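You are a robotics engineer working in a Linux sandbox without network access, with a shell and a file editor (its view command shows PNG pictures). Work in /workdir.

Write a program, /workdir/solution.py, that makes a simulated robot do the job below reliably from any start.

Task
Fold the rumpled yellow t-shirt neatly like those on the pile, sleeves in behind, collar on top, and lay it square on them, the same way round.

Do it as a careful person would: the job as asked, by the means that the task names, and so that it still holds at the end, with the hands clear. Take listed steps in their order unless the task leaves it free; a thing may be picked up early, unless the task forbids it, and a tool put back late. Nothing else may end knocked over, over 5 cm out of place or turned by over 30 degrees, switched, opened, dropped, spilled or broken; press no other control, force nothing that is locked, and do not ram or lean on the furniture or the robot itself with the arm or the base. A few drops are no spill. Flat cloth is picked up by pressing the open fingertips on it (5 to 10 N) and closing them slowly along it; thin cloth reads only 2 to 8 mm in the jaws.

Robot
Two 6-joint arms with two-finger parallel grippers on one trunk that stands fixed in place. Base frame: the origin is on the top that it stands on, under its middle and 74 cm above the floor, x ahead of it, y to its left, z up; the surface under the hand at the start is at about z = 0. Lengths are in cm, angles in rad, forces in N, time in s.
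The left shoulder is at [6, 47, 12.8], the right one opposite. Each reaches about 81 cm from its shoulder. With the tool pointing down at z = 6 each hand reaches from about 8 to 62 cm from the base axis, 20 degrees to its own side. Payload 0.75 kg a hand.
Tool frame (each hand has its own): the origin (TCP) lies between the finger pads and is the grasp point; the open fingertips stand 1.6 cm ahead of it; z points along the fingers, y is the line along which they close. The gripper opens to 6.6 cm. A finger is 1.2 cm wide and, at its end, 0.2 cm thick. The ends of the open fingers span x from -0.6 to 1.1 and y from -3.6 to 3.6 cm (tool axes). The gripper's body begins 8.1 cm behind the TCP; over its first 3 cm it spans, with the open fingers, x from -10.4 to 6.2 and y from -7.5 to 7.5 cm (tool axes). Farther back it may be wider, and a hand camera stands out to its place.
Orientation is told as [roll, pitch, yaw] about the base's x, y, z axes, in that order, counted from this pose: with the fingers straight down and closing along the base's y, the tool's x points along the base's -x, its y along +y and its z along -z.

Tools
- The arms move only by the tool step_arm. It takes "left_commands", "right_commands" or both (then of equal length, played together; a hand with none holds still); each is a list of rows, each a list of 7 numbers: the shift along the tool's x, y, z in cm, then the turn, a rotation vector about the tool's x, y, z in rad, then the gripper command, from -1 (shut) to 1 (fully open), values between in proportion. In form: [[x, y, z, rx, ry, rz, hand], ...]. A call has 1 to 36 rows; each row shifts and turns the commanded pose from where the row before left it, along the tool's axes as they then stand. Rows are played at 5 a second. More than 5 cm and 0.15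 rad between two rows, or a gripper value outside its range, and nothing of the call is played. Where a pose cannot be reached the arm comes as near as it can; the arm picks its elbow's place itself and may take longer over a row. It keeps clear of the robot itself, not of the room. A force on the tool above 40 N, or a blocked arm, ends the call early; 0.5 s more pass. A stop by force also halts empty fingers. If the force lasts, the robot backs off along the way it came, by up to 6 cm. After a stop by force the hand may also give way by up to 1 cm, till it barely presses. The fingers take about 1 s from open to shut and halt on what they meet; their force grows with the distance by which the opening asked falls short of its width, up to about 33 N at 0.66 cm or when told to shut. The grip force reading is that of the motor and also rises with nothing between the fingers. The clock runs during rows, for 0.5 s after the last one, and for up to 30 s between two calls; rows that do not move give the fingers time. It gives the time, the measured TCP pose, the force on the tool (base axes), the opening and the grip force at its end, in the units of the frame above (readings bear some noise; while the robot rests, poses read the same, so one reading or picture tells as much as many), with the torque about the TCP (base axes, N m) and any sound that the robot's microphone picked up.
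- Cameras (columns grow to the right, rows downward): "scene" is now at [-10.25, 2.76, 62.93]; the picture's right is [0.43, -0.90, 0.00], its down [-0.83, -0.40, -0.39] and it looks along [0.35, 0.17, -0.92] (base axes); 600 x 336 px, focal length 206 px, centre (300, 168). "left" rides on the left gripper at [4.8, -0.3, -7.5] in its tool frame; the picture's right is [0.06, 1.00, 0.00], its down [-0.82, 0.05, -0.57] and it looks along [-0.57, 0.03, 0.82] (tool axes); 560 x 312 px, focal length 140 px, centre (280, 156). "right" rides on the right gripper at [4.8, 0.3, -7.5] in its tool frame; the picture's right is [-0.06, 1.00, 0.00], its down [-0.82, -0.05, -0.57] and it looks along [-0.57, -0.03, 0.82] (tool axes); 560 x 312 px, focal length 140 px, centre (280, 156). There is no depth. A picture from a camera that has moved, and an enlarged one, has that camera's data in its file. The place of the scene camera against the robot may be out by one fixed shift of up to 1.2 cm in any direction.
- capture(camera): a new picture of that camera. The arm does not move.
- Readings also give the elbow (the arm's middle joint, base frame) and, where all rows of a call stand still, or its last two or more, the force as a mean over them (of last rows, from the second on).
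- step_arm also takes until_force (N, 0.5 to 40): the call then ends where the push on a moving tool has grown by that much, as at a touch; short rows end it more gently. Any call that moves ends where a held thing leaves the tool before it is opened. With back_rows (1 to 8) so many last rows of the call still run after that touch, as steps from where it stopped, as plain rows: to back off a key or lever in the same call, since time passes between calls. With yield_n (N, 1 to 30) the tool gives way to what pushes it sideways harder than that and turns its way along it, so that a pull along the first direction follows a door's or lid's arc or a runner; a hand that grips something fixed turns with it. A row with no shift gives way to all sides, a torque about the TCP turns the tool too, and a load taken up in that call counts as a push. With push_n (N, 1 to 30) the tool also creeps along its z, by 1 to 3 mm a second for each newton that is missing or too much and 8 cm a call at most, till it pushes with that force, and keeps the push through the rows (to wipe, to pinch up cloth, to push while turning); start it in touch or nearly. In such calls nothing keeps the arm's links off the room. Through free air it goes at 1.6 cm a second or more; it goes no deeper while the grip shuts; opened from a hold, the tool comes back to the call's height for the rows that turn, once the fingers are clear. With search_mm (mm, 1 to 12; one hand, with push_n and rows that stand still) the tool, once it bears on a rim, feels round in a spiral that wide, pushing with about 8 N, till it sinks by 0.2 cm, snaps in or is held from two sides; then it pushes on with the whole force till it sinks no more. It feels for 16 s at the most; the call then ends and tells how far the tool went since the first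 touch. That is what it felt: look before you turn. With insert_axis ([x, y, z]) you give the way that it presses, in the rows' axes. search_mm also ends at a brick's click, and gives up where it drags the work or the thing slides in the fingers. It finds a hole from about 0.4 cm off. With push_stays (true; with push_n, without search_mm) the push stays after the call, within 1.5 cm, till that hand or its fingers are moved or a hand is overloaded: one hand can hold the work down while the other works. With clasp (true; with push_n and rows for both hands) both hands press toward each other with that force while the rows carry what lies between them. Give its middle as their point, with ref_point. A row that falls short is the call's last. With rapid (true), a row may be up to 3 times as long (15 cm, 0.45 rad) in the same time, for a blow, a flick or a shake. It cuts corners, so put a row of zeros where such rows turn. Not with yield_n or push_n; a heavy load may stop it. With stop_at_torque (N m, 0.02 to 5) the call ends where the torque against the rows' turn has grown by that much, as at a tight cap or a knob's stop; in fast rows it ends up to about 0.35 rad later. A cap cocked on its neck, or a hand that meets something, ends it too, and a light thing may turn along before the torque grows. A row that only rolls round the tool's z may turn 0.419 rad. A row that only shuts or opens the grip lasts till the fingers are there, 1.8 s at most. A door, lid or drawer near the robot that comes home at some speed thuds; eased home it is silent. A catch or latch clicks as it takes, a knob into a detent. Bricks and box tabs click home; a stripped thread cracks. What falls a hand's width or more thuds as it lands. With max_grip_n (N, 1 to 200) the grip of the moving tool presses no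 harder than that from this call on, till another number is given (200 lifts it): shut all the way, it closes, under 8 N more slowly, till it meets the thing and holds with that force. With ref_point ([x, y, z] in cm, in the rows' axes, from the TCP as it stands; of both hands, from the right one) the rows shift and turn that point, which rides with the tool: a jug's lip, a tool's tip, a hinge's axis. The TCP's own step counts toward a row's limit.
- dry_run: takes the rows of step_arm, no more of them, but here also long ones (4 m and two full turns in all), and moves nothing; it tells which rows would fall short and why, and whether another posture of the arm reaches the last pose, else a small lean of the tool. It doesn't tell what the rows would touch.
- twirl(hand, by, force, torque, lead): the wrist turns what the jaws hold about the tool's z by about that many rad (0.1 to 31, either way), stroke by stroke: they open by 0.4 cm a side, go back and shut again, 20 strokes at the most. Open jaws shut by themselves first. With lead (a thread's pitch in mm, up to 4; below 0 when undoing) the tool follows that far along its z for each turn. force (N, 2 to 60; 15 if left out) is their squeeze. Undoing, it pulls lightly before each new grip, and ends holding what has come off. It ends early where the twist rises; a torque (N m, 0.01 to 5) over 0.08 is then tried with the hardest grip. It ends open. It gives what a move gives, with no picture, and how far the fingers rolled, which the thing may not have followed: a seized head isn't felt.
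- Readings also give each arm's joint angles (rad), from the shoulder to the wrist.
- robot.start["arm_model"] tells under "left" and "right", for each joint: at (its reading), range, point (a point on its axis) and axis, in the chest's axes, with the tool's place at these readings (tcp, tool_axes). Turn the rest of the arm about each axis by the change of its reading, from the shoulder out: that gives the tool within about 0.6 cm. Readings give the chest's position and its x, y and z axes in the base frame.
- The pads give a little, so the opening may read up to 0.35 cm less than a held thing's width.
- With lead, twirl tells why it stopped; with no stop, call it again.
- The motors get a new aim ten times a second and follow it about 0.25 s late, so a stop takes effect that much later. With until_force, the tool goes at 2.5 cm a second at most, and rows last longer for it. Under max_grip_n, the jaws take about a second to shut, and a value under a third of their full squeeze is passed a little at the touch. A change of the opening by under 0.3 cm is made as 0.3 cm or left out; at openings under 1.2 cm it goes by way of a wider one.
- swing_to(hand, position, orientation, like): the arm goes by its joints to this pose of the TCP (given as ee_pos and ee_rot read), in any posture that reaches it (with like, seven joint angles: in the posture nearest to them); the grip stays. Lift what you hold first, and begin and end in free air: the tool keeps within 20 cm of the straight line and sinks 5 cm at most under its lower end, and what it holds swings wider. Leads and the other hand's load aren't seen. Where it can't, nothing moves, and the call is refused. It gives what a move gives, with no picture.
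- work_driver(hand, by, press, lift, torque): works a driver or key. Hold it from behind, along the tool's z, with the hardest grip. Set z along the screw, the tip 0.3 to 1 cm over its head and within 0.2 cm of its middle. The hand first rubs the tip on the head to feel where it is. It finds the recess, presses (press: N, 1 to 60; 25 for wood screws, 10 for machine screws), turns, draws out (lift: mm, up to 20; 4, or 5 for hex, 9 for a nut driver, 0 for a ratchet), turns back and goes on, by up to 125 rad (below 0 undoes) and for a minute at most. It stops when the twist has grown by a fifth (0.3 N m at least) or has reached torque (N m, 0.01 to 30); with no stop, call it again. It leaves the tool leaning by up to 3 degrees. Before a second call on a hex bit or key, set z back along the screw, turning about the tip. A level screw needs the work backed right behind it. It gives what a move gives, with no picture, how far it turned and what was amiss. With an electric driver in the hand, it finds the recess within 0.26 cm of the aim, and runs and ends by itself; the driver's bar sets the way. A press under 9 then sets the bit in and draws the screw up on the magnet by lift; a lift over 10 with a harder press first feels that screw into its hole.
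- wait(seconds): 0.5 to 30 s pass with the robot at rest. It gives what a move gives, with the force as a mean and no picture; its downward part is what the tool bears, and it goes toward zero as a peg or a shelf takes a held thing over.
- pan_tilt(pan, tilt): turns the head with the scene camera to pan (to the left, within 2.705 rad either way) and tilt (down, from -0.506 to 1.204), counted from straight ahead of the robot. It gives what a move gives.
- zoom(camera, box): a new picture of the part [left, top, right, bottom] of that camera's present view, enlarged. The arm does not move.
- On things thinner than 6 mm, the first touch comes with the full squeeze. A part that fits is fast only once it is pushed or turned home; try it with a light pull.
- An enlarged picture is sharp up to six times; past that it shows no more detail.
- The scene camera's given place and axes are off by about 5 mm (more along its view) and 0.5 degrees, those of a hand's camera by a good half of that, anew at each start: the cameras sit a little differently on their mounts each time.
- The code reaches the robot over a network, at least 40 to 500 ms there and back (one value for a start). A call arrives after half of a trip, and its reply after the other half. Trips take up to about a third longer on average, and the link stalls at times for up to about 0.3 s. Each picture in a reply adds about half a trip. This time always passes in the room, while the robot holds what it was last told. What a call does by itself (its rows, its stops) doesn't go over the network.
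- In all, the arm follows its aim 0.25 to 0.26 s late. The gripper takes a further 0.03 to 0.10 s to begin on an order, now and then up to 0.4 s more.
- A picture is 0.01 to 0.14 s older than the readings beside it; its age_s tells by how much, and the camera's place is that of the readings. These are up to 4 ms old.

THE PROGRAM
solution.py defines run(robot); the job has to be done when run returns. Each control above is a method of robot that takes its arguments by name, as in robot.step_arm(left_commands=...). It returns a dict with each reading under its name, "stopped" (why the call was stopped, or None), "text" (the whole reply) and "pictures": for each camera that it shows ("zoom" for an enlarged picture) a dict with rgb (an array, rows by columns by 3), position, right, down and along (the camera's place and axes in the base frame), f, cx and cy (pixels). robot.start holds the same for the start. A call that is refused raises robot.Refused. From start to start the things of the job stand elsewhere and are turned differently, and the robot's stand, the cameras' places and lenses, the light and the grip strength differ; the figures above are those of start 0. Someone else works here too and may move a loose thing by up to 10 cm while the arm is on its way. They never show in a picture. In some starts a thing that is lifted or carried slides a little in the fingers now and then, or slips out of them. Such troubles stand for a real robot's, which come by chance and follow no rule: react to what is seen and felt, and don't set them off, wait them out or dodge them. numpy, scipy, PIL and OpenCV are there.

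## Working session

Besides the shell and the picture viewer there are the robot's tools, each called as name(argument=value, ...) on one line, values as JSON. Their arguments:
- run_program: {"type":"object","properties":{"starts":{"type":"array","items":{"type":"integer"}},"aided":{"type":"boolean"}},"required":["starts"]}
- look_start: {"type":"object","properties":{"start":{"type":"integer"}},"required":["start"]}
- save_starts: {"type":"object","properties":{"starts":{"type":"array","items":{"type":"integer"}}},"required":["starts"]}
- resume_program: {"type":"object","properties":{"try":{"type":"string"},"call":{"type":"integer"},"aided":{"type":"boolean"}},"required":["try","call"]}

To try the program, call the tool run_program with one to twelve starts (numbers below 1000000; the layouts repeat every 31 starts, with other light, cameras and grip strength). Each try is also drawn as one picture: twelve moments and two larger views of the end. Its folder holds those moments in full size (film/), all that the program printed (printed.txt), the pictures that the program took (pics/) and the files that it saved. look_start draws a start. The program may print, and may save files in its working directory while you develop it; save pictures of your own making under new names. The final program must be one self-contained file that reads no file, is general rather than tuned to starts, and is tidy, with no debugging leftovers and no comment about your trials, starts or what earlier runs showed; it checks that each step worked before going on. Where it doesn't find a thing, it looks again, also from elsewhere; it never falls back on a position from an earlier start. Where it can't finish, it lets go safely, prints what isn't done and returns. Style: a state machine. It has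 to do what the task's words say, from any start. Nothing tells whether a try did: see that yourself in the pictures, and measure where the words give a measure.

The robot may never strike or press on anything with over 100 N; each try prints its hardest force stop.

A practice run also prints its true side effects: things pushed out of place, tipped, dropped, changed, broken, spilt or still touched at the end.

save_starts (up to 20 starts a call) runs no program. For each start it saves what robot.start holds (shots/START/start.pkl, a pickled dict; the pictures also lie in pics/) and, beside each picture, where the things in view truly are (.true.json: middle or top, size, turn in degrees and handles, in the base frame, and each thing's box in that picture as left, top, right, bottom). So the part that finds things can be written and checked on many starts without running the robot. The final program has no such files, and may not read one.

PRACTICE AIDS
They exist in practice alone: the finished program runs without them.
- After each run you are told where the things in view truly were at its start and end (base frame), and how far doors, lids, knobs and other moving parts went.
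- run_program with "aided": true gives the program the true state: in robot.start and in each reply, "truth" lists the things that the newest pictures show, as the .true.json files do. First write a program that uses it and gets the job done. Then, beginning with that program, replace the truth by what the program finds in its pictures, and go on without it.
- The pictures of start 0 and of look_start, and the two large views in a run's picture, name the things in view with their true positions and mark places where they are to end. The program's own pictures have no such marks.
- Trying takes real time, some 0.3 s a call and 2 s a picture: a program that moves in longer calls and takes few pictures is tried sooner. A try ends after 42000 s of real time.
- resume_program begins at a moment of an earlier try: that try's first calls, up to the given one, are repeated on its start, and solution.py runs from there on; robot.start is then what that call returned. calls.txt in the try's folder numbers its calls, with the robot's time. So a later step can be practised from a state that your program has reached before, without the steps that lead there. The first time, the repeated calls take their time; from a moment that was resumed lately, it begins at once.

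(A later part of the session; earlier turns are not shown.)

```bash
cd /workdir; ls dev; cat dev/layer.py | head -220; cat dev/build.py
```

```text
__pycache__
allfake.sh
brief.py
build.py
corr.pkl
devsol.py
draw.py
ed.py
ends.py
exp7.py
exp8.py
exp9.py
fake.py
fans.py
fits007.pkl
fk.py
folded.py
layer.py
layouts.py
lib.py
looks.py
mkset.py
mont.py
past.py
piles.py
puppet.py
rect.py
sheet.py
sol.py
spy.py
t_cal.py
t_collar.py
t_edge.py
t_fit.py
t_floor.py
t_show.py
t_tab.py
tipcal.py
variants.py


# ================================================================ development layer
import json, os, re, sys, time, traceback
np.set_printoptions(precision=1, suppress=True, linewidth=220)


class Spy:
    def __init__(S, r): S.r = r; S.start = r.start; S.Refused = r.Refused; S.n = 0; S.t = r.start.get('time', 0); S.last = None; S.truth = None; S.times = open('times.txt', 'w')
    def __getattr__(S, k):
        f = getattr(S.r, k)
        def g(**a):
            t = time.time(); o = f(**a); S.n += 1; dt = time.time() - t
            S.times.write('%d %s %d %.1f %.0f\n' % (S.n, k, len(a.get('left_commands') or a.get('right_commands') or ()), o.get('time', S.t) - S.t, dt)); S.times.flush()
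            if dt > 330: print('   SLOW', S.n, k, '%.1f s sim %.0f s real' % (o.get('time', S.t) - S.t, dt), flush=True)
            S.t = o.get('time', S.t)
            if k in ('capture', 'zoom') and o.get('truth'):
                S.truth = [t for t in o['truth'] if t.get('name') == 'yellow t-shirt']
                with open('truth.txt', 'a') as fh: fh.write('%d %s\n' % (S.n, json.dumps([t for t in o['truth'] if 't-shirt' in t.get('name', '')])))
            if k in ('step_arm', 'swing_to'):
                S.last = o; extra = [l for l in o.get('text', '').split('\n') if not re.match(r'(time|left_|right_|chest|head|left joints|right joints)', l)]
                extra = [l for l in extra if 'so far' not in l]
                if extra: print('   TEXT', S.n, ' / '.join(extra)[:330], flush=True)
            return o
        return g


class Canvas:
    def __init__(S, view, frame, half=32, ppc=7, z=0.4):
        S.f = frame; S.half = half; S.ppc = ppc; t = (np.arange(2 * half * ppc) + .5) / ppc - half
        S.im = view.sample(view.rgb, at_height(S.f.world(np.stack(np.meshgrid(t, -t), -1)), z))[..., ::-1].copy()
    def px(S, p): l = S.f.local(p); return np.round(np.stack([l[..., 0] + S.half, S.half - l[..., 1]], -1) * S.ppc - .5).astype(np.int32)
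    def dot(S, p, col, r=3):
        for q in np.atleast_2d(S.px(np.array(p))): cv2.circle(S.im, tuple(map(int, q)), r, col, -1)


class DevHands(Hands):
    def logged(S, f, poses, thick, *args):
        a = S.arms; j = S.job; S.L = {s: [] for s in poses}; flush = a.flush; t = j.robot.t
        def logged():
            flush()
            for s, (p, _) in poses.items():
                shut = a.opening[s] == 0
                S.L[s].append('z%.1f F%.0f' % (a.place(s)[2], a.reading[s + '_ft_force'][2]) + (' e%s W%.2f' % ((a.place(s) - p)[:2], a.width(s)) if shut else ''))
        a.flush = logged
        try: return f(poses, *args)
        finally:
            a.flush = flush
            for s, (p, A) in poses.items():
                print('     press %s r=%.0f tilt=%.0f' % (s[0], np.linalg.norm((p - SHOULDER[s])[:2]), np.degrees(np.linalg.norm(lean_of(A)))), '>'.join(S.L[s]), '%.0fs' % (j.robot.t - t), flush=True)
                j.dots.append((a.place(s), (0, 0, 255)))
    def pinch(S, poses, opening, both=()): S.logged(super().pinch, poses, False, opening, both)
    def scoop(S, side, point, axes): return S.logged(lambda poses: Hands.scoop(S, side, point, axes), {side: (point, axes)}, True)
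    def carry(S, leg, speed, rest=0):
        a = S.arms; j = S.job; late = j.last_move is State.LAY_ON_PILE and len(leg) == 2
        if j.V.get('verbose'):
            c = [max(float(pose_costs(s, *leg[s][k], j.eyes.pile, leg[OTHER[s]][k][0] if len(leg) == 2 else None)) for s in leg) for k in range(len(next(iter(leg.values()))))]
            if max(c) > 6: print('     costs', np.round(c))
        super().carry(leg, speed, rest)
        if j.V.get('verbose') == 1: print('     carry', j.clock(), ' | '.join('%s %s lag%s w%.2f q%s' % (s[0], a.place(s), a.lag(s), a.width(s), np.array(a.reading[s + '_joint angles'])[[0, 1, 3, 4, 5, 6]]) for s in leg))
        if j.last_move is State.FOLD_SIDES and len(leg['left']) == 1 and not j.puppet and a.place('left')[2] > 5:
            q = (a.place('left') + a.place('right')) / 2; j.snap('fan', at_height(q, 5), 26); j.truth(j.laid_in, q)
        if late and not j.puppet:
            q = (a.place('left') + a.place('right')) / 2; j.snap('held', at_height(q, q[2] / 2 + 2), max(22, q[2] * .7))
            j.truth(j.laid_in if j.last_move is State.FOLD_IN_HALF else Frame(q[:2], heading(a.place('left') - a.place('right')) + QUARTER * j.survey.edge_of['left']), q)
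    def lay(S, leg, speed, *more, **k):
        super().lay(leg, speed, *more, **k); a = S.arms; j = S.job
        print('     laid', j.clock(), ' | '.join('%s err%s w%.2f' % (s[0], a.place(s) - leg[s][-1][0], a.width(s)) for s in leg), flush=True); j.dots = [(a.place(s), (255, 0, 0)) for s in leg]


class Dev(Job):
    def __init__(S, robot, V, puppet=None):
        super().__init__(Spy(robot)); S.V = V; S.hands = DevHands(S.arms); S.hands.job = S; S.t0 = time.time(); S.k = 0; S.dots = []; S.puppet = puppet
        for k, v in V.items():
            for o in (S, S.hands):
                if hasattr(o, k): setattr(o, k, v)
            if k in globals(): globals()[k] = np.array(v) if isinstance(v, list) else v
        find = S.eyes.find_pile
        def logged(*a):
            p = S.eyes.pile; e = find(*a); d = S.eyes.pile.shift_from(p) if p else 0
            if a or d > .5 or e > .3: print('   find_pile err %.2f shift %.1f' % (e, d))
            return e
        S.eyes.find_pile = logged
        for st in State: setattr(S, st.value, S.wrap(st, getattr(S, st.value)))
    def truth(S, F, hands=None):
        L = lambda p: '(%.1f %.1f %.1f)' % (*F.local(p), p[2])
        for t in S.robot.truth or []: print('       truth', '' if hands is None else 'hands' + L(hands), 'neck', L(t['neck']) if 'neck' in t else '', 'own', ' '.join(map(L, t.get('own_corners', []))), 'top', t.get('top_z'), 'open', t.get('lies_open'), '' if hands is not None else 'corners ' + ' '.join(map(L, t.get('corners', []))), flush=True)
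    def clock(S): return '[%d] %.0fs/%.0f' % (S.robot.n, S.robot.t, time.time() - S.t0)
    def wrap(S, st, f):
        def g():
            if st is not State.ASSESS: print(S.clock(), st.name, flush=True)
            try: r = f()
            except (Setback, S.robot.Refused):
                a = S.arms; print('   SETBACK', S.clock(), ' | '.join('%s %s w%.2f q%s' % (s[0], a.place(s), a.width(s), np.array(a.reading[s + '_joint angles'])[[0, 1, 3, 4, 5, 6]]) for s in SIDES), flush=True)
                if not S.puppet: S.snap('setback')
                raise
            if S.puppet: S.puppet.after(st, S)
            return r
        return g
    def save(S, tag, im): S.k += 1; cv2.imwrite(f'd{S.k:02d}_{tag}.png', im)
    def snap(S, tag, pt=None, m=20, hands=()):
        e = S.eyes
        if pt is None: S.save(tag, S.robot.capture(camera='scene')['pictures']['scene']['rgb'][:, 130:470, ::-1].copy())
        else: S.save(tag, e.enlarge(np.array([pt + m * UP * .7, pt - m * UP * .7]), m * .6)['rgb'][:, 132:468, ::-1].copy())
        for s in hands: S.save(tag + '_' + s, S.robot.capture(camera=s)['pictures'][s]['rgb'][:, 100:460, ::-1].copy())
    def calibrate(S):
        if S.puppet: S.eyes.turn_head(); S.hands.go(Hands.REST, dict.fromkeys(SIDES, 0.0)); S.eyes.calibrated = True; return State.ASSESS
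        r = super().calibrate(); print('   cal', [round(float(x), 4) for x in S.eyes.correction]); return r
    def _cheapest(S, options, kind=Plan):
        t = time.process_time()
        try: best = super()._cheapest(options, kind)
        except OutOfReach:
            print('   no plan', [(round(float(o[0]), 1), round(kind(S.eyes.pile, *o[1]).cost, 1)) for o in options]); raise
        S.plan = p = best[0]
        def tell(s, k):
            (q, R), (o, _) = ([p.starts[x], *(l[x][-1] for l in p.legs)][k] for x in (s, OTHER[s] if len(p.starts) == 2 else s))
            if kind is Plan or len(p.starts) == 1: return round(math.degrees(yaw_of(R))), round(math.degrees(np.linalg.norm(lean_of(R))))
            e = S.survey.edge_of[s]; sw, seat = p.seats[s]; B = turn(-heading(o - q) * UP) @ R @ seat.T; a = Rotation.from_matrix(B).as_euler('XZY', degrees=True)
            return '%.0f/%.0f/%.0f' % (-a[2] + 32, -e * a[0], -e * a[1]) if k else 'sw%.0f/%.0f' % (math.degrees(wrapped(heading(seat[:, 1]), math.pi)), math.degrees(math.asin(abs(seat[2, 0]) / .848)))
        print('   plan', [round(float(o[0]), 1) for o in options], round(p.cost, 1), *(['droop %.2f' % p.droop] if kind is EdgePlan else []), [(x.world((0, -21)).round().tolist(), round(math.degrees(x.angle))) if isinstance(x, Frame) else x for x in best[1:]],
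              {s[0]: [tell(s, k) for k in range(len(p.legs) + 1)] for s in p.starts}, '%.1fs' % (time.process_time() - t), flush=True)
        if S.puppet: S.puppet.planned(S, best)
        return best
    def _judge_packet(S):
        r = super()._judge_packet(); t = S.trunk
        if S.V.get('reject') and S.packets == 1: print('   forced reset, was', r); return None
        if t is not None and t.length < 30: print('   packet', r, 'stay %.1f' % S.survey.packet(t.frame, S._inside_creases(GRIP_FROM_FOLD - t.length, 0), np.zeros((1, 2)))[0], {s: (round(float(c), 1), d) for s, (c, d) in S._shifts().items()})
        return r
    def _draw_trail(S, c, cuff):
        r = super()._draw_trail(c, cuff)
        if S.puppet: S.puppet.trail(*r, cuff)
        return r
    def _far_end(S, trail):
        p = super()._far_end(trail); print('   far end', [round(float(np.linalg.norm(S.arms.place(s) - p.point) + 4), 1) for s in SIDES if S.arms.holds_cloth(s)], S.clock()); S.truth(trail); return p
    def _straight_sides(S):
        r = super()._straight_sides(); s = S.sight
        for w in (1, -1):
            t = s.trunk(S.collar, w); e = t.sides[w]
            print('     side %d: %s len %.1f side(r %.2f s %.2f%s) hem(r %.2f s %.2f%s) print %.1f wr %.0f shoulder %.1f' % (w, '%.2f' % r[w][0] if w in r else 'no', t.length, e.roughness, e.slope, '' if e.seen else ' unseen', t.hem.roughness, t.hem.slope, '' if t.hem.seen else ' unseen', t.frame.local(s.print_middle)[0], s.wrinkles(t), s.silhouette.distance(t.frame.world((w * 10.5, -4)))))
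        return r
    def assess(S):
        S.trunk = None; first = S.survey is None; r = super().assess(); s = S.sight; t = S.trunk
        if first: print('   pile', S.eyes.pile.frame.origin, '%.0f' % math.degrees(S.eyes.pile.frame.angle), 'strips', {f'{k[0]}{k[1][0]}': (round(c, 1), F.world((0, -21)).round().tolist(), round(math.degrees(F.angle))) for k, (c, F) in S.survey.strips.items()})
        o = '%s look area %.0f print %.0f' % (S.clock(), s.silhouette.area, len(s.print) / 36)
        if not t: o += ' collar %.2f %s hems %s' % (likely_collars(s.silhouette)[0][0], 'none' if S.collar is None else 'up' if S.face_up else 'down', [round(h[0], 1) for h in likely_hems(s.silhouette)[:2]])
        if t: o += ' | len %.1f top %.1f hem(r %.2f s %.2f) ' % (t.length, t.top, t.hem.roughness, t.hem.slope) + ' '.join('side%d(%.1f..%.1f r %.2f b %.1f%s)' % (w, t.reach(w, -5), t.reach(w, 3 - t.length), e.roughness, e.bulge, '' if e.seen else ' unseen') for w, e in t.sides.items()) + ' print %s wr %.0f' % (t.frame.local(s.print_middle), s.wrinkles(t))
        print(o, flush=True)
        if t or S.collar: S.truth(t.frame if t else S.collar)
        if t:
            C = Canvas(s.view, t.frame.moved((0, -21)), 26, 9, .8) if t.length > 28 else Canvas(s.view, t.frame.moved((0, -11)), 18, 13, 1.3)
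            for u in (-9, 9): C.dot(t.frame.world([(u, v) for v in range(-44, 3, 3)]), (255, 255, 255), 1)
            C.dot(t.frame.origin, (0, 255, 0), 2)
        else:
            C = Canvas(s.view, Frame(s.silhouette.centre, S.collar.angle if S.collar else 0))
            if S.collar: C.dot(S.collar.world([(0, 0), (0, -3), (12.5, -2.8), (-12.5, -2.8)]), (0, 255, 0), 2)
        for p, c in S.dots[-4:]: C.dot(p[:2], c)
        S.dots = []; S.save('look_' + r.value, C.im); S.dump(); return r
    def dump(S):
        F = S.laid_in; d = dict(correction=S.eyes.correction.tolist(), last_move=S.last_move and S.last_move.name, laid_in=F and [*F.origin.tolist(), F.angle], lays=S.lays, shakes=S.shakes)
        with open('states.txt', 'a') as fh: fh.write('%d %r\n' % (S.robot.n, d))
    def load(S, d):
        S.eyes.correction = np.array(d['correction']); S.eyes.calibrated = True; S.last_move = d['last_move'] and State[d['last_move']]; S.lays = d.get('lays', 0); S.shakes = d.get('shakes', 0)
        S.laid_in = d['laid_in'] and Frame(d['laid_in'][:2], d['laid_in'][2])
        for s in SIDES: S.arms.swing(s, *S.arms.aim[s])
        if 'pile' in d: S.eyes.pile = Pile(Frame(d['pile'][:2], d['pile'][2]))
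        return State[d.get('state', 'ASSESS')]
    def check_pile(S):
        if S.puppet: S.hands.park(); return State.DONE
        S.sight = None; r = super().check_pile()
        if S.V.get('takeoff') and S.packets == 1 and r is State.DONE: print('   forced take-off'); r = State.TAKE_OFF_PILE
        pass; e = S.eyes; Pf = e.pile.frame
        if S.sight is not None:
            C = Canvas(S.sight.view, Pf, 20, 11, 8.4); C.dot(resampled(e.pile.corners()[:4, :2], 1.5), (0, 0, 255), 1); S.save('end', C.im)
            S.truth(Pf); print('   END pile', [round(float(x), 2) for x in (*Pf.origin, Pf.angle)], r, S.sight.print_middle is not None and np.round(list(S._faults_on_pile().values()), 2).tolist())
        with open('states.txt', 'a') as fh: fh.write('%d %r\n' % (S.robot.n, dict(correction=e.correction.tolist(), last_move='LAY_ON_PILE', laid_in=None, pile=[*Pf.origin.tolist(), Pf.angle], state='CHECK_PILE')))
        return r


def run(robot):
    out = sys.stdout; sys.stdout = open('log.txt', 'w'); no = int((re.findall(r'start(\d+)', os.getcwd()) or [0])[-1]); V = {**BASE, **VAR.get(no, {})}; print(VAR.get(no))
    puppet = Puppet(robot, True, V) if V.get('air') else None; job = Dev(puppet or robot, V, puppet)
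    try: job.run(job.load(V['resume']) if V.get('resume') else State.CALIBRATE)
    except Exception: traceback.print_exc(file=sys.stdout); print('CRASH', job.clock())
    print('FINISHED', job.clock(), 'setbacks', job.setbacks); sys.stdout.flush(); sys.stdout = out
import glob,sys
s=''.join(open(f).read() for f in sorted(glob.glob('/workdir/src/*.py')))
open('/workdir/dev/sol.py','w').write(s)
d=s+''.join(open('/workdir/dev/'+f).read() for f in('layer.py','puppet.py','variants.py'))
open('/workdir/dev/devsol.py','w').write(d)
if 'dev' in sys.argv: open('/workdir/solution.py','w').write(d)
if 'final' in sys.argv: open('/workdir/solution.py','w').write(s)
```

```bash
cd /workdir; ls runs/034_start327; cat runs/034_start327/printed.txt | tail -30; for s in 319 337 322 327 314 330 332; do echo "== $s"; grep -E "END|not neat|FINISHED|faults" runs/034_start$s/log.txt | cut -c1-420; done
```

```text
calls.txt
d01_look_shake_out.png
d02_look_lay_by_shoulders.png
d03_look_fold_sides.png
d04_fan.png
d05_look_fold_sides.png
d06_fan.png
d07_look_fold_in_half.png
d08_look_lay_on_pile.png
d09_look_lay_on_pile.png
d10_held.png
d11_held.png
d12_held.png
d13_held.png
d14_held.png
d15_end.png
film
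film.png
log.txt
pics
printed.txt
solution.py
states.txt
times.txt
truth.txt
== 319
        not neat enough: width at the collar, 1.1 times the tolerance
   END pile [26.25, -23.3, 0.31] State.DONE [0.6, 0.19, 0.19, 0.13, -0.1, 0.69]
FINISHED [142] 263s/4783 setbacks 0
== 337
   END pile [17.31, -22.36, -0.12] State.DONE [0.54, 0.6, 0.66, 0.02, 0.33, 0.0]
FINISHED [136] 223s/4184 setbacks 0
== 322
        not neat enough: left crease, 1.1 times the tolerance
        not neat enough: hidden collar, 1.8 times the tolerance
   END pile [29.73, -25.63, -0.2] State.GIVE_UP [0.59, 0.79, 0.28, 0.0, 0.15, 1.85]
FINISHED [148] 269s/4665 setbacks 0
== 327
        not neat enough: left crease, 2.3 times the tolerance
   END pile [28.46, -29.29, -0.5] State.DONE [0.81, 0.34, 0.62, 0.51, 0.64, 0.91]
FINISHED [157] 306s/5144 setbacks 0
== 314
        not neat enough: slant of the hem, 1.5 times the tolerance
   END pile [23.12, -18.43, -0.35] State.DONE [0.52, 0.45, 0.07, 0.49, -0.17, 0.97]
FINISHED [159] 253s/4867 setbacks 0
== 330
        not neat enough: width at the fold, 1.1 times the tolerance
        not neat enough: length, 5.1 times the tolerance
        not neat enough: shift across, 1.1 times the tolerance
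   END pile [25.97, -24.54, -0.43] State.GIVE_UP [0.86, 1.08, 0.37, 0.0, 0.51, 0.83]
FINISHED [166] 268s/4806 setbacks 1
== 332
        not neat enough: slant of the hem, 1.2 times the tolerance
        not neat enough: collar off centre, 1.2 times the tolerance
        not neat enough: shift across, 1.3 times the tolerance
   END pile [18.03, -23.7, -0.31] State.GIVE_UP [0.62, 1.32, 1.0, 0.7, 0.49, 0.14]
FINISHED [168] 269s/4843 setbacks 0
```

```bash
cd /workdir; for f in runs/03[1-4]_start*/log.txt; do grep -B1 "END pile" $f | cut -c1-330 | sed "s|^|$(echo $f | sed 's|runs/||;s|/log.txt||') |" | grep -v "not neat" ; done | sed 's/       truth  //' | head -70; tail -1 runs/034_start319/truth.txt | cut -c1-1500
```

```text
031_start106 neck (-0.1 12.2 5.7) own (-4.2 7.5 7.4) (8.8 6.1 6.4) (-0.3 8.1 6.6) (0.3 9.4 6.8) top 10.3 open 0.3 corners (10.9 9.8 6.4) (-9.4 12.0 7.7) (-9.9 -8.3 7.2) (8.6 -9.5 7.5)
031_start106    END pile [28.23, -32.76, 0.59] State.TAKE_OFF_PILE [0.73, 0.06, 1.08, 0.71, 0.62]
031_start109 neck (-2.7 3.0 6.4) own (-9.3 -0.6 6.5) (-4.8 -1.7 6.4) (-1.7 2.8 6.3) (-2.5 1.7 7.2) top 11.7 open 0.23 corners (-13.0 3.7 6.0) (-10.7 -12.8 7.6) (5.9 -11.4 7.8) (7.1 5.0 6.4)
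031_start109    END pile [28.44, -31.87, -0.34] State.TAKE_OFF_PILE [0.57, 1.1, 1.21, 0.11, 1.53]
031_start109 --
031_start109 neck (-2.7 3.0 6.4) own (-9.3 -0.6 6.5) (-4.8 -1.7 6.4) (-1.7 2.8 6.3) (-2.5 1.7 7.2) top 11.7 open 0.23 corners (-13.0 3.7 6.0) (-10.7 -12.8 7.6) (5.9 -11.4 7.8) (7.1 5.0 6.4)
031_start109    END pile [28.44, -31.87, -0.34] State.TAKE_OFF_PILE [0.58, 1.11, 1.21, 0.11, 1.54]
031_start109 --
031_start109 neck (-2.7 3.0 6.4) own (-9.3 -0.6 6.5) (-4.8 -1.7 6.4) (-1.7 2.8 6.3) (-2.5 1.7 7.2) top 11.7 open 0.23 corners (-13.0 3.7 6.0) (-10.7 -12.8 7.6) (5.9 -11.4 7.8) (7.1 5.0 6.4)
031_start109    END pile [28.44, -31.87, -0.34] State.TAKE_OFF_PILE [0.57, 1.1, 1.21, 0.12, 1.54]
031_start109 --
031_start109 neck (-2.7 3.0 6.4) own (-9.3 -0.6 6.5) (-4.8 -1.7 6.4) (-1.7 2.8 6.3) (-2.5 1.7 7.2) top 11.7 open 0.23 corners (-13.0 3.7 6.0) (-10.7 -12.8 7.6) (5.9 -11.4 7.8) (7.1 5.0 6.4)
031_start109    END pile [28.44, -31.87, -0.34] State.GIVE_UP [0.57, 1.1, 1.21, 0.12, 1.54]
031_start112 neck (0.3 10.5 6.4) own (-0.7 6.9 7.1) (2.9 6.0 6.8) (-4.0 5.4 8.3) (4.0 6.4 8.2) top 10.2 open 0.28 corners (-9.7 10.1 6.7) (-8.7 -10.3 8.1) (7.5 -11.8 7.3) (10.2 8.9 7.1)
031_start112    END pile [5.31, -21.68, -0.11] State.DONE [0.41, 0.5, 0.17, 0.42, 0.25]
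031_start123 neck (0.5 10.2 6.4) own (-5.2 5.8 6.8) (2.8 0.6 6.6) (-5.1 5.9 9.3) (-0.7 5.1 7.1) top 11.8 open 0.27 corners (-8.0 9.4 8.4) (-9.3 -9.3 7.8) (9.5 -9.6 6.5) (10.0 8.6 7.0)
031_start123    END pile [20.37, -18.51, -0.51] State.TAKE_OFF_PILE [0.5, 1.22, 0.26, 0.29, 0.25]
031_start93 neck (0.5 10.7 6.4) own (-2.0 7.9 7.1) (4.3 8.0 6.7) (-4.3 6.9 7.7) (5.6 6.1 8.8) top 9.8 open 0.26 corners (10.4 10.2 7.3) (-8.4 10.3 7.2) (-7.1 -10.3 7.6) (7.7 -10.5 8.0)
031_start93    END pile [22.96, -8.69, -0.0] State.DONE [0.4, 0.05, 0.15, 0.1, 0.11]
031_start93 --
031_start93 neck (0.1 10.3 6.4) own (-2.1 7.9 7.2) (4.3 8.0 6.7) (-4.4 6.8 7.8) (5.5 6.1 8.8) top 9.5 open 0.26 corners (9.8 10.3 7.7) (-8.5 10.1 7.5) (-7.2 -10.4 7.3) (7.6 -10.6 7.8)
031_start93    END pile [22.96, -8.69, -0.0] State.DONE [0.38, 0.18, 0.02, 0.13, 0.04]
031_start93 --
031_start93 neck (0.1 10.3 6.4) own (-2.1 7.9 7.2) (4.3 8.0 6.7) (-4.4 6.8 7.8) (5.5 6.0 8.8) top 9.5 open 0.27 corners (9.8 10.3 7.6) (-8.5 10.1 7.5) (-7.1 -10.6 6.8) (7.5 -10.8 7.1)
031_start93    END pile [22.96, -8.69, -0.0] State.DONE [0.37, 0.17, 0.07, 0.12, 0.04]
031_start95 neck (0.6 11.5 6.4) own (-4.8 7.1 7.2) (6.6 7.2 7.4) (-3.8 6.4 8.4) (5.0 4.8 8.2) top 10.0 open 0.29 corners (10.4 10.3 6.2) (-7.9 11.3 7.8) (-7.4 -10.2 8.7) (8.5 -9.7 7.0)
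031_start95    END pile [21.92, -17.29, 0.05] State.DONE [0.43, 0.91, 0.09, 0.06, 0.83]
031_start97 neck (-2.8 10.9 6.4) own (-5.5 5.6 7.2) (5.4 7.9 6.9) (-4.0 8.0 6.6) (3.5 5.9 8.1) top 10.4 open 0.28 corners (-10.4 10.2 6.7) (-8.0 -11.0 7.9) (8.4 -9.0 7.9) (9.0 10.2 5.9)
031_start97    END pile [23.18, -18.45, -0.35] State.DONE [0.41, 0.11, 0.28, 0.67, 0.43]
031_start97 --
031_start97 neck (-5.3 10.1 6.4) own (-5.8 5.6 7.2) (5.2 7.8 6.8) (-4.4 8.0 6.5) (3.4 5.7 8.1) top 10.2 open 0.28 corners (-12.4 9.1 4.8) (-8.5 -11.6 7.0) (7.3 -8.2 9.0) (6.9 10.3 7.5)
031_start97    END pile [23.18, -18.45, -0.35] State.GIVE_UP [0.83, 1.45, 0.06, 1.15, 0.94]
031_start97 --
031_start97 neck (-5.4 10.3 6.4) own (-5.8 5.6 7.2) (5.3 7.9 6.8) (-4.5 8.0 6.6) (3.4 5.8 8.1) top 9.8 open 0.28 corners (-12.6 9.1 4.9) (-8.3 -11.7 7.1) (7.5 -8.3 8.3) (7.0 10.4 7.5)
031_start97    END pile [23.18, -18.45, -0.35] State.GIVE_UP [0.63, 1.36, 0.01, 1.24, 1.04]
032_start125 neck (-3.1 10.2 6.4) own (-3.9 4.5 6.5) (7.3 4.3 6.7) (-2.6 5.9 9.2) (-2.7 3.3 8.3) top 10.9 open 0.28 corners (9.7 9.4 6.8) (-8.9 10.2 6.7) (-7.1 -11.3 7.3) (9.9 -10.0 7.6)
032_start125    END pile [11.12, 21.96, -2.86] State.DONE [0.72, 0.48, 0.33, 0.52, 0.54]
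032_start127 neck (3.4 9.8 6.4) own (-1.7 8.3 7.2) (3.5 7.0 7.0) (1.8 6.2 9.0) (3.2 6.6 7.9) top 10.7 open 0.26 corners (-9.3 10.2 6.5) (-8.3 -8.7 8.8) (8.1 -10.3 8.1) (12.2 6.1 7.4)
032_start127    END pile [13.02, 23.19, 3.12] State.GIVE_UP [0.79, 0.59, 0.09, 0.94, 1.2]
032_start137 neck (-0.7 11.1 6.1) own (-4.4 7.9 6.9) (-0.7 8.3 7.3) (-6.7 7.1 7.7) (-1.5 5.0 9.6) top 10.4 open 0.27 corners (8.5 7.6 6.8) (-10.1 12.0 6.8) (-14.8 -6.0 7.4) (3.4 -10.4 7.3)
032_start137    END pile [28.2, -32.83, 0.58] State.GIVE_UP [0.56, 1.36, 0.04, 0.88, 0.87]
032_start139 neck (-0.5 11.7 6.4) own (-7.4 5.1 7.1) (-0.8 4.8 7.3) (-1.7 7.0 6.9) (0.4 5.9 7.5) top 10.2 open 0.31 corners (9.8 9.3 5.8) (-11.1 9.6 7.4) (-8.8 -10.8 6.8) (8.3 -10.6 8.3)
032_start139    END pile [13.39, -22.62, 0.04] State.DONE [0.44, 0.48, 0.06, 0.06, 0.3]
032_start140 neck (-0.8 6.9 6.4) own (-2.8 1.6 6.4) (2.5 2.6 6.6) (-2.9 3.5 6.3) (2.0 3.9 6.7) top 11.5 open 0.24 corners (-10.3 6.5 5.5) (-8.1 -11.5 7.1) (8.1 -11.3 7.5) (9.8 6.6 6.8)
032_start140    END pile [28.44, -31.92, -0.34] State.DONE [0.56, 0.07, 0.55, 0.13, 0.3]
032_start154 neck (-0.5 10.5 6.4) own (-2.6 8.1 8.0) (5.3 8.2 6.4) (-3.6 7.3 8.9) (1.6 3.4 7.3) top 10.4 open 0.26 corners (-8.7 9.3 8.3) (-9.0 -9.0 8.1) (8.5 -9.5 6.9) (9.4 8.7 6.8)
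032_start154    END pile [20.37, -18.46, -0.51] State.DONE [0.58, 0.65, 0.42, 0.37, 0.19]
033_start155 neck (1.6 9.6 6.5) own (-8.1 6.7 7.7) (2.9 6.7 7.7) (-2.1 8.1 7.4) (5.9 2.3 9.1) top 11.3 open 0.25 corners (11.3 8.6 7.7) (-8.0 9.1 7.5) (-6.5 -11.4 8.1) (7.3 -11.0 8.3)
033_start155    END pile [22.98, -8.68, -0.01] State.DONE [0.56, 0.36, 0.32, 0.19, 0.61, 0.84]
033_start156 neck (-2.7 10.5 6.4) own (-3.2 6.0 7.0) (1.3 6.1 6.9) (-6.5 5.2 8.7) (4.2 5.5 7.3) top 10.4 open 0.26 corners (7.2 11.1 7.0) (-10.3 9.8 7.2) (-5.4 -11.8 8.9) (9.8 -9.1 7.9)
033_start156    END pile [11.06, 21.99, -2.86] State.DONE [0.66, 0.23, 0.02, 0.65, 0.33, 0.0]
033_start160 neck (-0.6 11.4 6.2) own (-6.5 7.5 7.5) (3.9 5.9 6.4) (-3.6 7.1 7.4) (2.7 6.4 8.4) top 10.1 open 0.29 corners (9.8 9.4 6.0) (-10.9 10.6 6.5) (-9.7 -9.4 7.7) (7.0 -10.1 8.7)
033_start160    END pile [22.45, -22.17, 0.58] State.DONE [0.45, 0.27, 0.14, 0.17, 0.22, 0.32]
033_start167 neck (0.8 10.8 6.4) own (-2.9 7.2 6.9) (1.9 7.0 7.3) (-5.5 6.0 7.8) (3.0 7.7 8.6) top 10.7 open 0.25 corners (-8.9 10.2 6.9) (-8.4 -8.3 7.8) (8.1 -9.0 7.8) (10.5 9.0 6.3)
033_start167    END pile [29.66, -25.59, -0.19] State.TAKE_OFF_PILE [0.58, 0.15, 0.44, 0.18, 0.18, 1.97]
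033_start167 --
033_start167 neck (1.1 10.5 6.4) own (-1.7 6.7 6.5) (4.2 6.6 6.4) (-4.2 5.2 8.6) (4.9 6.4 9.8) top 11.5 open 0.23 corners (-9.2 8.9 6.3) (-8.2 -8.0 7.2) (8.9 -8.2 7.1) (6.4 11.9 6.0)
033_start167    END pile [29.67, -25.59, -0.19] State.GIVE_UP [0.59, 0.27, 0.73, 0.01, 0.11, 2.33]
033_start168 neck (1.0 11.3 6.4) own (-5.1 7.5 6.9) (0.4 8.8 7.2) (-6.0 5.8 7.9) (4.1 5.1 8.8) top 10.4 open 0.27 corners (9.8 9.2 7.0) (-7.9 11.5 6.2) (-9.2 -8.9 8.0) (7.1 -9.9 7.7)
033_start168    END pile [28.27, -32.7, 0.59] State.DONE [0.78, 0.06, 0.21, 0.32, 0.21, 0.39]
033_start171 neck (0.4 8.9 6.7) own (-2.4 5.6 6.4) (0.7 5.6 6.4) (-6.5 5.5 8.6) (3.5 4.1 9.7) top 10.9 open 0.22 corners (-9.3 8.7 6.2) (-9.1 -7.5 7.3) (5.8 -10.0 7.4) (7.6 9.7 8.2)
033_start171    END pile [28.55, -31.87, -0.33] State.TAKE_OFF_PILE [0.92, 0.15, 0.02, 0.43, -0.13, 1.93]
033_start171 --
033_start171 neck (-0.7 8.7 6.4) own (-1.1 5.7 6.9) (2.5 5.5 6.4) (-4.2 5.2 8.3) (2.5 5.2 9.6) top 10.7 open 0.24 corners (-8.9 9.3 6.4) (-10.1 -7.3 6.4) (6.6 -9.8 8.2) (9.5 7.0 7.2)
033_start171    END pile [28.55, -31.87, -0.33] State.GIVE_UP [0.51, 0.76, 0.22, 0.5, 0.13, 2.07]
033_start172 neck (-2.4 11.3 6.4) own (-9.2 5.8 6.2) (1.1 5.4 6.4) (-6.6 5.6 9.6) (-6.8 4.1 8.2) top 11.1 open 0.25 corners (-9.8 10.2 8.2) (-10.6 -6.8 6.9) (7.2 -9.2 6.9) (6.3 10.6 7.3)
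033_start172    END pile [28.42, -29.22, -0.5] State.TAKE_OFF_PILE [0.88, 0.44, 1.1, 0.04, 0.78, 1.54]
033_start175 neck (-1.8 10.1 7.0) own (-0.9 6.3 6.4) (1.1 5.4 6.6) (-7.2 3.2 9.1) (3.5 4.9 7.2) top 10.9 open 0.24 corners (-9.8 7.8 7.3) (-6.7 -10.1 7.5) (8.4 -9.1 8.1) (6.0 10.5 6.8)
033_start175    END pile [25.92, -24.73, -0.44] State.GIVE_UP [0.73, 0.16, 0.04, 0.09, 0.22, 1.41]
033_start176 neck (0.5 10.4 6.4) own (-5.9 7.3 7.3) (1.3 8.2 6.4) (-6.1 5.4 7.5) (5.5 3.1 8.9) top 10.1 open 0.25 corners (9.5 9.4 6.9) (-8.9 10.0 6.9) (-9.4 -9.5 8.1) (6.5 -10.6 6.8)
142 [{"name": "yellow t-shirt", "centre": [25.1, -23.3, 7.7], "corners": [[38.3, -29.0, 7.0], [32.2, -11.6, 6.0], [13.1, -18.9, 8.5], [18.3, -34.2, 7.8]], "top_z": 10.6, "own_corners": [[30.5, -18.2, 7.0], [32.8, -22.6, 6.6], [29.9, -16.4, 7.3], [32.7, -26.8, 8.5]], "lies_open": 0.27, "neck": [35.8, -19.7, 6.4]}, {"name": "folded yellow t-shirt", "centre": [26.6, -23.1, 5.2], "size": [18.9, 22.9, 2.1], "yaw": -75.0, "tilt": 0, "foot_top_z": [4.2, 6.2]}, {"name": "folded yellow t-shirt", "centre": [27.1, -22.4, 3.1], "size": [18.9, 22.9, 2.1], "yaw": -72.0, "tilt": 0, "foot_top_z": [1.8, 4.3]}, {"name": "folded yellow t-shirt", "centre": [26.8, -23.0, 1.0], "size": [18.9, 22.9, 2.1], "yaw": -75.0, "tilt": 0, "foot_top_z": [-0.2, 2.2]}]
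```

```bash
cd /workdir; sed -n 1,309p src/e_room.py
```

```text
# ---------------------------------------------------------------- the camera, the pile and the table

TABLE_GRID = Grid((-30, -70), (75, 70), 2)
CLOTH_HEIGHT = 0.5


def fingertip_pixel(view, backdrop, tip, axes):
    """Where the end of the shut fingers shows against the backdrop, or None."""
    expected = view.pixel(tip)
    along = unit(expected - view.pixel(tip - 4 * axes[:, 2]))
    per_cm = view.f / np.linalg.norm(tip - view.position)
    pixels = np.stack(np.indices(view.rgb.shape[:2])[::-1], -1) + 0.5
    before = backdrop.sample(backdrop.rgb, view.position + 50 * view.ray(pixels))
    ratio = ((cv2.GaussianBlur(view.rgb, (0, 0), 1.5) + 8.0) / (before + 8.0)).min(-1)
    ratio = np.clip(200 * ratio, 0, 200).astype(np.uint8)
    near = np.linalg.norm(pixels - expected, axis=-1) < 5 * per_cm
    if near.sum() < 100:
        return None
    limit = cv2.threshold(ratio[near], 0, 1, cv2.THRESH_OTSU)[0]
    fingers = patches(opened(near & (ratio <= limit), 5), per_cm ** 2)
    if not fingers:
        return None
    found = pixels[fingers[0]]
    reach = found @ along
    end = found[reach > reach.max() - 0.35 * per_cm].mean(0)
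    end += along * (reach.max() - end @ along)
    return end if np.linalg.norm(end - expected) < 4 * per_cm else None


def camera_correction(sightings):
    """The shift and turn of the scene camera that best explain (picture, point, pixel) sightings."""
    def residuals(correction):
        misses = []
        for picture, point, pixel in sightings:
            view = View(picture, correction)
            misses.append((view.pixel(point) - pixel) * np.linalg.norm(point - view.position) / view.f / 0.35)
        return np.concatenate(misses)

    spread = np.array([1.0, 1.0, 1.0, 0.012, 0.012, 0.012])
    best = least_squares(lambda x: np.concatenate([residuals(x * spread), x]), np.zeros(6),
                         loss="soft_l1", f_scale=1.5).x * spread
    return best, float(np.median(np.linalg.norm(residuals(best).reshape(-1, 2), axis=1)) * 0.35)


class Pile:
    """The stack of folded shirts; its frame lies in the middle of the top one."""

    WIDTH, LENGTH = 18.9, 22.9
    HALF_SIZE = np.array([WIDTH, LENGTH]) / 2 - 0.25
    PRINT = np.array([0.0, -4.8])
    HEIGHT = 6.2

    def __init__(self, frame):
        self.frame = frame

    def corners(self, margin=0.0, height=HEIGHT):
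        ring = self.frame.world(np.array([(1, 1), (-1, 1), (-1, -1), (1, -1)]) * (self.HALF_SIZE + margin))
        return np.vstack([at_height(ring, height), at_height(ring, 0.0)])

    def distance(self, points):
        return box_distance(self.frame.local(points), self.HALF_SIZE + 0.5)

    def shift_from(self, other):
        return float(np.linalg.norm(self.corners() - other.corners(), axis=1).max())


def top_of_pile(view):
    """The yellow patches at the pile's height that bear a print: (cloth, print) pairs of regions."""
    grid = Grid(TABLE_GRID.low, (75, 70), 5)
    cloth = view.sample(255 * yellow(view.rgb).astype(np.uint8), at_height(grid.points(), Pile.HEIGHT)) > 127
    colours = view.sample(view.rgb, at_height(grid.points(), Pile.HEIGHT))
    found = []
    for patch in patches(cloth, 200 * grid.per_cm ** 2):
        marks = opened(patch & ~cloth & (colours.max(-1) > 0.4 * np.median(colours[patch & cloth][:, 0])), 7)
        marks = patches(widened(marks, 9), 35 * grid.per_cm ** 2)
        if marks:
            found.append((Region(grid, patch), Region(grid, marks[0])))
    return sorted(found, key=lambda pair: -pair[1].area)


def fit_pile(view, cloth, mark):
    """Fits the top shirt's edges that face away from the camera, with the print off its middle."""
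    along = np.linspace(-0.7, 0.7, 12)[:, None]
    outwards = np.repeat([(1, 0), (-1, 0), (0, -1), (0, 1)], len(along), axis=0)
    rim = (outwards + np.tile(along, (4, 1)) * outwards[:, ::-1]) * (Pile.HALF_SIZE - (0.3, 0.4))

    def residuals(values):
        frame = Frame(values[:2], values[2] / 10)
        gaps = cloth.distance(frame.world(rim))
        hides_side = ((rim - frame.local(view.position)) * outwards).sum(-1) > 2
        gaps = np.where(hides_side, gaps, np.maximum(gaps, 0) + 0.1 * np.minimum(gaps, 0))
        return np.concatenate([gaps, np.tile(frame.local(mark.centre) - Pile.PRINT, 12)])

    starts = [np.array([*Frame(mark.centre, angle).world(-Pile.PRINT), 10 * angle])
              for angle in np.radians(np.arange(0, 360, 6))]
    start = min(starts, key=lambda values: np.minimum(np.abs(residuals(values)), 3).sum())
    best = least_squares(residuals, start, loss="cauchy", f_scale=0.6, diff_step=1e-3)
    return Pile(Frame(best.x[:2], wrapped(best.x[2] / 10))), float(np.abs(best.fun).mean())


class Table:
    """How far a point is from the table's edge and from the things that stand on it."""

    def __init__(self, view):
        floor = at_height(TABLE_GRID.points(), 0.0)
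        cloth = widened(view.sample(255 * yellow(view.rgb).astype(np.uint8), floor) > 0, 9)
        tone = np.log(cv2.medianBlur(view.sample(view.rgb, floor), 5) + 6.0)
        change = tone - np.median(tone[widened(cloth, 21) & ~cloth], axis=0)
        light = change.mean(-1)
        hue = np.linalg.norm(change - light[..., None], axis=-1)
        bare = patches(opened((np.abs(light + 0.2) < 0.8) & (hue < 0.12 - 0.1 * np.minimum(light, 0)), 5))[0]
        top = TABLE_GRID.filled(cv2.convexHull(TABLE_GRID.points()[bare].astype(np.float32))[:, 0])
        things = opened(top & ~bare & ~cloth, 9)
        things |= np.linalg.norm(floor, axis=-1) < POST_FOOT_RADIUS
        for shoulder in SHOULDER.values():
            things |= np.linalg.norm(floor[..., :2] - shoulder[:2], axis=-1) < ARM_FOOT_RADIUS
        self.top, self.things = Region(TABLE_GRID, top), Region(TABLE_GRID, things)


class Sight:
    """The shirt as one close-up shows it: its silhouette, where that is its own edge, its print and its ridges."""

    WHOLE_PRINT, STEEP_SHADE, NECKLINE_LIKENESS = 38.0, 0.15, 0.027

    def __init__(self, view, silhouette, plain, height):
        self.view, self.silhouette, self.plain = view, silhouette, plain
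        per_cm = silhouette.grid.per_cm
        points = silhouette.grid.points()
        colours = view.sample(view.rgb, at_height(points, height))
        lit = colours.max(-1) > 0.4 * np.median(colours[silhouette.mask][:, 0])
        inside = ~widened(~patches(widened(silhouette.mask, 25))[0], 33)
        marks = opened(inside & ~yellow(colours) & lit, 7)
        groups = patches(widened(marks, 15))
        self.marks = marks & groups[0] if groups else marks
        red, green, blue = np.moveaxis(colours.astype(float), -1, 0)
        self.print, self.red_print = points[self.marks], points[self.marks & (red > 1.7 * green) & (blue < green + 0.06 * red)]
        self.print_middle = None
        if len(self.print) > self.WHOLE_PRINT * per_cm ** 2:
            self.print_middle = np.array(cv2.minEnclosingCircle(self.print.astype(np.float32))[0])
        bare = ~widened(~yellow(colours), 9) & (silhouette.field < -1.0)
        light = np.log(colours[..., :2].sum(-1) + 10.0)
        shade = cv2.GaussianBlur(light * bare, (0, 0), 2.6) / (cv2.GaussianBlur(1.0 * bare, (0, 0), 2.6) + 1e-6)
        slopes = np.stack(np.gradient(shade), -1) * per_cm
        steep = bare & (np.linalg.norm(slopes, axis=-1) > self.STEEP_SHADE)
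        self.ridges, self.slopes = points[steep], slopes[steep]
        self.unevenness = np.where(bare, np.clip(np.linalg.norm(slopes, axis=-1) - 0.08, 0, 0.3), 0.3)
        lines = cv2.GaussianBlur(light, (0, 0), 2.2) - cv2.GaussianBlur(light, (0, 0), 0.75)
        self.seams = cv2.dilate(np.clip(lines, 0, 0.04) * bare, np.ones((2, 2)))

    def area_of(self, points, frame, middle, half_size):
        """The area that those of some points of the silhouette's grid cover which lie in a rectangle of a frame."""
        inside = box_distance(frame.local(points) - middle, half_size) < 0
        return float(inside.sum()) / self.silhouette.grid.per_cm ** 2

    def wrinkles(self, trunk):
        """The area of the ridges across a trunk, short of its seams and rounded edges; those along it hang out."""
        left, right = (min(trunk.reach(way, -trunk.length / 2) - 2, 12) for way in (-1, 1))
        return self.area_of(self.ridges[np.abs(self.slopes @ trunk.frame.v) > self.STEEP_SHADE], trunk.frame,
                            ((right - left) / 2, -2 - trunk.length / 2), ((right + left) / 2, trunk.length / 2 - 5))

    def fit_print(self, angle):
        """The frame of a whole print that points about this way, and how far folds have warped its pattern."""
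        marks = Region(self.silhouette.grid, self.marks)
        fit = least_squares(lambda values: marks.distance(Frame(values[:2], values[2] / 4).world(values[3] / 4 * PRINT_RIMS)),
                            [*self.print_middle, 4 * angle, 4.0])
        return Frame(fit.x[:2], fit.x[2] / 4), math.sqrt(np.mean(fit.fun ** 2))

    def collars(self, reach=10.0):
        """The likely collars whose outline is in plain view."""
        hidden = self.silhouette.outline[~self.plain]
        return [(error, frame) for error, frame in likely_collars(self.silhouette, reach)
                if (np.linalg.norm(hidden - frame.origin, axis=1) < 6).sum() < 12]

    def collar_above_print(self, reach):
        """The frame of the collar that fits with the place of the print, or None."""
        if self.print_middle is None:
            return None
        for error, collar in likely_collars(self.silhouette, reach):
            if error < 0.36 and np.linalg.norm((collar.local(self.print_middle) + (0, PRINT_DEPTH)) / (4, 2.5)) < 1:
                return collar
        return None

    def front_collar(self):
        """The frame of a collar whose deep neckline shows, with smooth cloth and any print in place below it, or None."""
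        silhouette, grid = self.silhouette, self.silhouette.grid
        normals = silhouette.normals(16)[::2]
        angles = np.add.outer(np.arctan2(normals[:, 1], normals[:, 0]), np.linspace(-0.4, 0.4, 9)).ravel()
        ups = direction(angles)
        necks = np.repeat(silhouette.outline[::2], 9, 0) + 0.3 * ups
        likeness = np.max([grid.pick(self.seams, laid(NECKLINE * scale, necks, ups)).mean(1)
                           for scale in lattice((0.93, 1, 1.07), np.linspace(0.72, 1.12, 9))], 0)
        likeness -= 0.015 * np.sqrt((silhouette.distance(laid(top_edge(4), necks, ups)) ** 2).mean(1))
        likeness -= 0.08 * grid.pick(self.unevenness, laid(NECKLINE[4:-4] - (0, 1.3), necks, ups)).mean(1)
        if len(self.print):
            stray = np.linalg.norm(self.print[::1 + len(self.print) // 40] - laid((0, -14), necks, ups), axis=-1)
            doubt = 0.008 * np.maximum(stray - 5.8, 0).mean(1)
            if len(self.red_print):
                petals = self.red_print[::1 + len(self.red_print) // 40] - laid((0, -10), necks, ups)
                aside = np.abs(petals[..., 0] * ups[:, 1:] - petals[..., 1] * ups[:, :1])
                doubt += 0.008 * np.maximum(aside - 1.8, 0).mean(1) + 0.003 * np.maximum(np.linalg.norm(petals, axis=-1).min(1) - 1, 0)
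            likeness += 0.012 - np.minimum(doubt, 0.03)
        best = likeness.argmax()
        return Frame(necks[best], angles[best]) if likeness[best] > self.NECKLINE_LIKENESS else None

    def neckline_above(self, mark):
        """How well a neckline shows in its place above the frame of the print."""
        necks = mark.world(lattice(np.linspace(-3, 3, 25), np.linspace(10.5, 16.5, 25)))
        return max(self.silhouette.grid.pick(self.seams, laid(NECKLINE * scale, necks, direction([mark.angle + twist]))).mean(1).max()
                   for twist in np.linspace(-0.3, 0.3, 7) for scale in lattice((0.9, 1, 1.07), np.linspace(0.72, 1.12, 5)))

    def neck(self, angle):
        """The frame at the neck of a folded shirt that points about this way, or None."""
        if self.print_middle is None:
            return None
        frame = Frame(self.print_middle, angle)
        outline = frame.local(self.silhouette.outline)
        frame = frame.moved((0, outline[farthest(outline, 1, 1, 0)[0], 1] + 0.3))
        collar = self.collar_above_print(8)
        if collar is not None and np.linalg.norm(collar.origin - frame.origin) < 3.5:
            return frame.moved(frame.local(collar.origin) * (0.6, 1))
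        return frame

    def neck_opposite(self, hems):
        """The frame at the neck as told by the print and a hem that fits with its place, or None."""
        for doubt, hem, _ in hems if self.print_middle is not None else ():
            if doubt < 6 and np.linalg.norm((hem.local(self.print_middle) - (0, LENGTH - PRINT_DEPTH)) / (3.5, 4)) < 1:
                return self.neck(hem.angle)
        return None

    def trunk(self, neck, open_side=0):
        return Trunk(self.silhouette.outline, self.plain, neck, open_side)


class Eyes:
    """The scene camera and what it has shown of the pile and the table."""

    PAN, TILT = 0.0, 1.2
    PILE_MARGIN = 1.2

    def __init__(self, robot):
        self.robot = robot
        self.correction, self.calibrated = np.zeros(6), False
        self.overview = self.pile = self.table = None

    def turn_head(self, pan=PAN, tilt=TILT):
        self.robot.pan_tilt(pan=pan, tilt=tilt)

    def capture(self):
        self.overview = View(self.robot.capture(camera="scene")["pictures"]["scene"], self.correction)
        return self.overview

    def enlarge(self, points, margin):
        """The raw picture of the part of the view that holds these points."""
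        around = np.reshape(points, (-1, 1, 3)) + margin * np.array([(1, 1, 0), (1, -1, 0), (-1, 1, 0), (-1, -1, 0)])
        pixels = self.overview.pixel(around.reshape(-1, 3))
        size = np.array(self.overview.rgb.shape[1::-1])
        low = np.clip(pixels.min(0), 0, size - 20)
        high = np.clip(pixels.max(0), low + 20, size)
        return self.robot.zoom(camera="scene", box=[*low.tolist(), *high.tolist()])["pictures"]["zoom"]

    def close_up(self, points, margin):
        return View(self.enlarge(points, margin), self.correction)

    def find_pile(self, tolerance=0.8):
        """Looks for the pile in the newest overview, near where it was; keeps the last sighting if it is covered."""
        found = [fit_pile(self.overview, *pair) for pair in top_of_pile(self.overview)]
        found = [(pile, error) for pile, error in found if self.pile is None or pile.shift_from(self.pile) < 18]
        pile, error = min(found, key=lambda entry: entry[1], default=(None, math.inf))
        if error < tolerance:
            self.pile = pile
        return error

    def shadow(self, corners, grid, height):
        """The part of a level plane that shows in line with the body between these corners."""
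        corners = self.overview.on_plane(self.overview.pixel(corners), height * UP, UP)
        return Region(grid, grid.filled(cv2.convexHull(corners[:, :2].astype(np.float32))[:, 0]))

    def behind_pile(self, margin):
        return self.shadow(self.pile.corners(margin), TABLE_GRID, CLOTH_HEIGHT)

    def _cloth(self, view, grid, height, beside_pile=True):
        mask = yellow(view.rgb) & ~(view.covered_by(self.pile.corners(self.PILE_MARGIN)) & beside_pile)
        mask = view.sample(255 * mask.astype(np.uint8), at_height(grid.points(), height)) > 127
        return patches(opened(mask, 3), 30 * grid.per_cm ** 2)

    def find_shirt(self, height=CLOTH_HEIGHT):
        """The shirt beside the pile, or None if the newest overview does not show it."""
        rough = self._cloth(self.overview, TABLE_GRID, height)
        if not rough:
            return None
        points = TABLE_GRID.points()[rough[0]]
        view = self.close_up(at_height(points[::7], 0.0), 4)
        grid = Grid(points.min(0) - 8, points.max(0) + 8, 6)
        fine = self._cloth(view, grid, height)
        if not fine:
            return None
        silhouette = Region(grid, fine[0])
        room = np.minimum(self.behind_pile(self.PILE_MARGIN).distance(silhouette.outline),
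                          -self.table.top.distance(silhouette.outline))
        return Sight(view, silhouette, room > 0.6, height)

    def look_at_pile(self, height):
        """The whole pile as it shows with a shirt on it whose top lies at this height, or None."""
        middle = self.pile.frame.origin
        view, grid = self.close_up(at_height(middle, height), 18), Grid(middle - 24, middle + 24, 6)
        cloth = self._cloth(view, grid, height, beside_pile=False)
        return Sight(view, Region(grid, cloth[0]), None, height) if cloth else None
```

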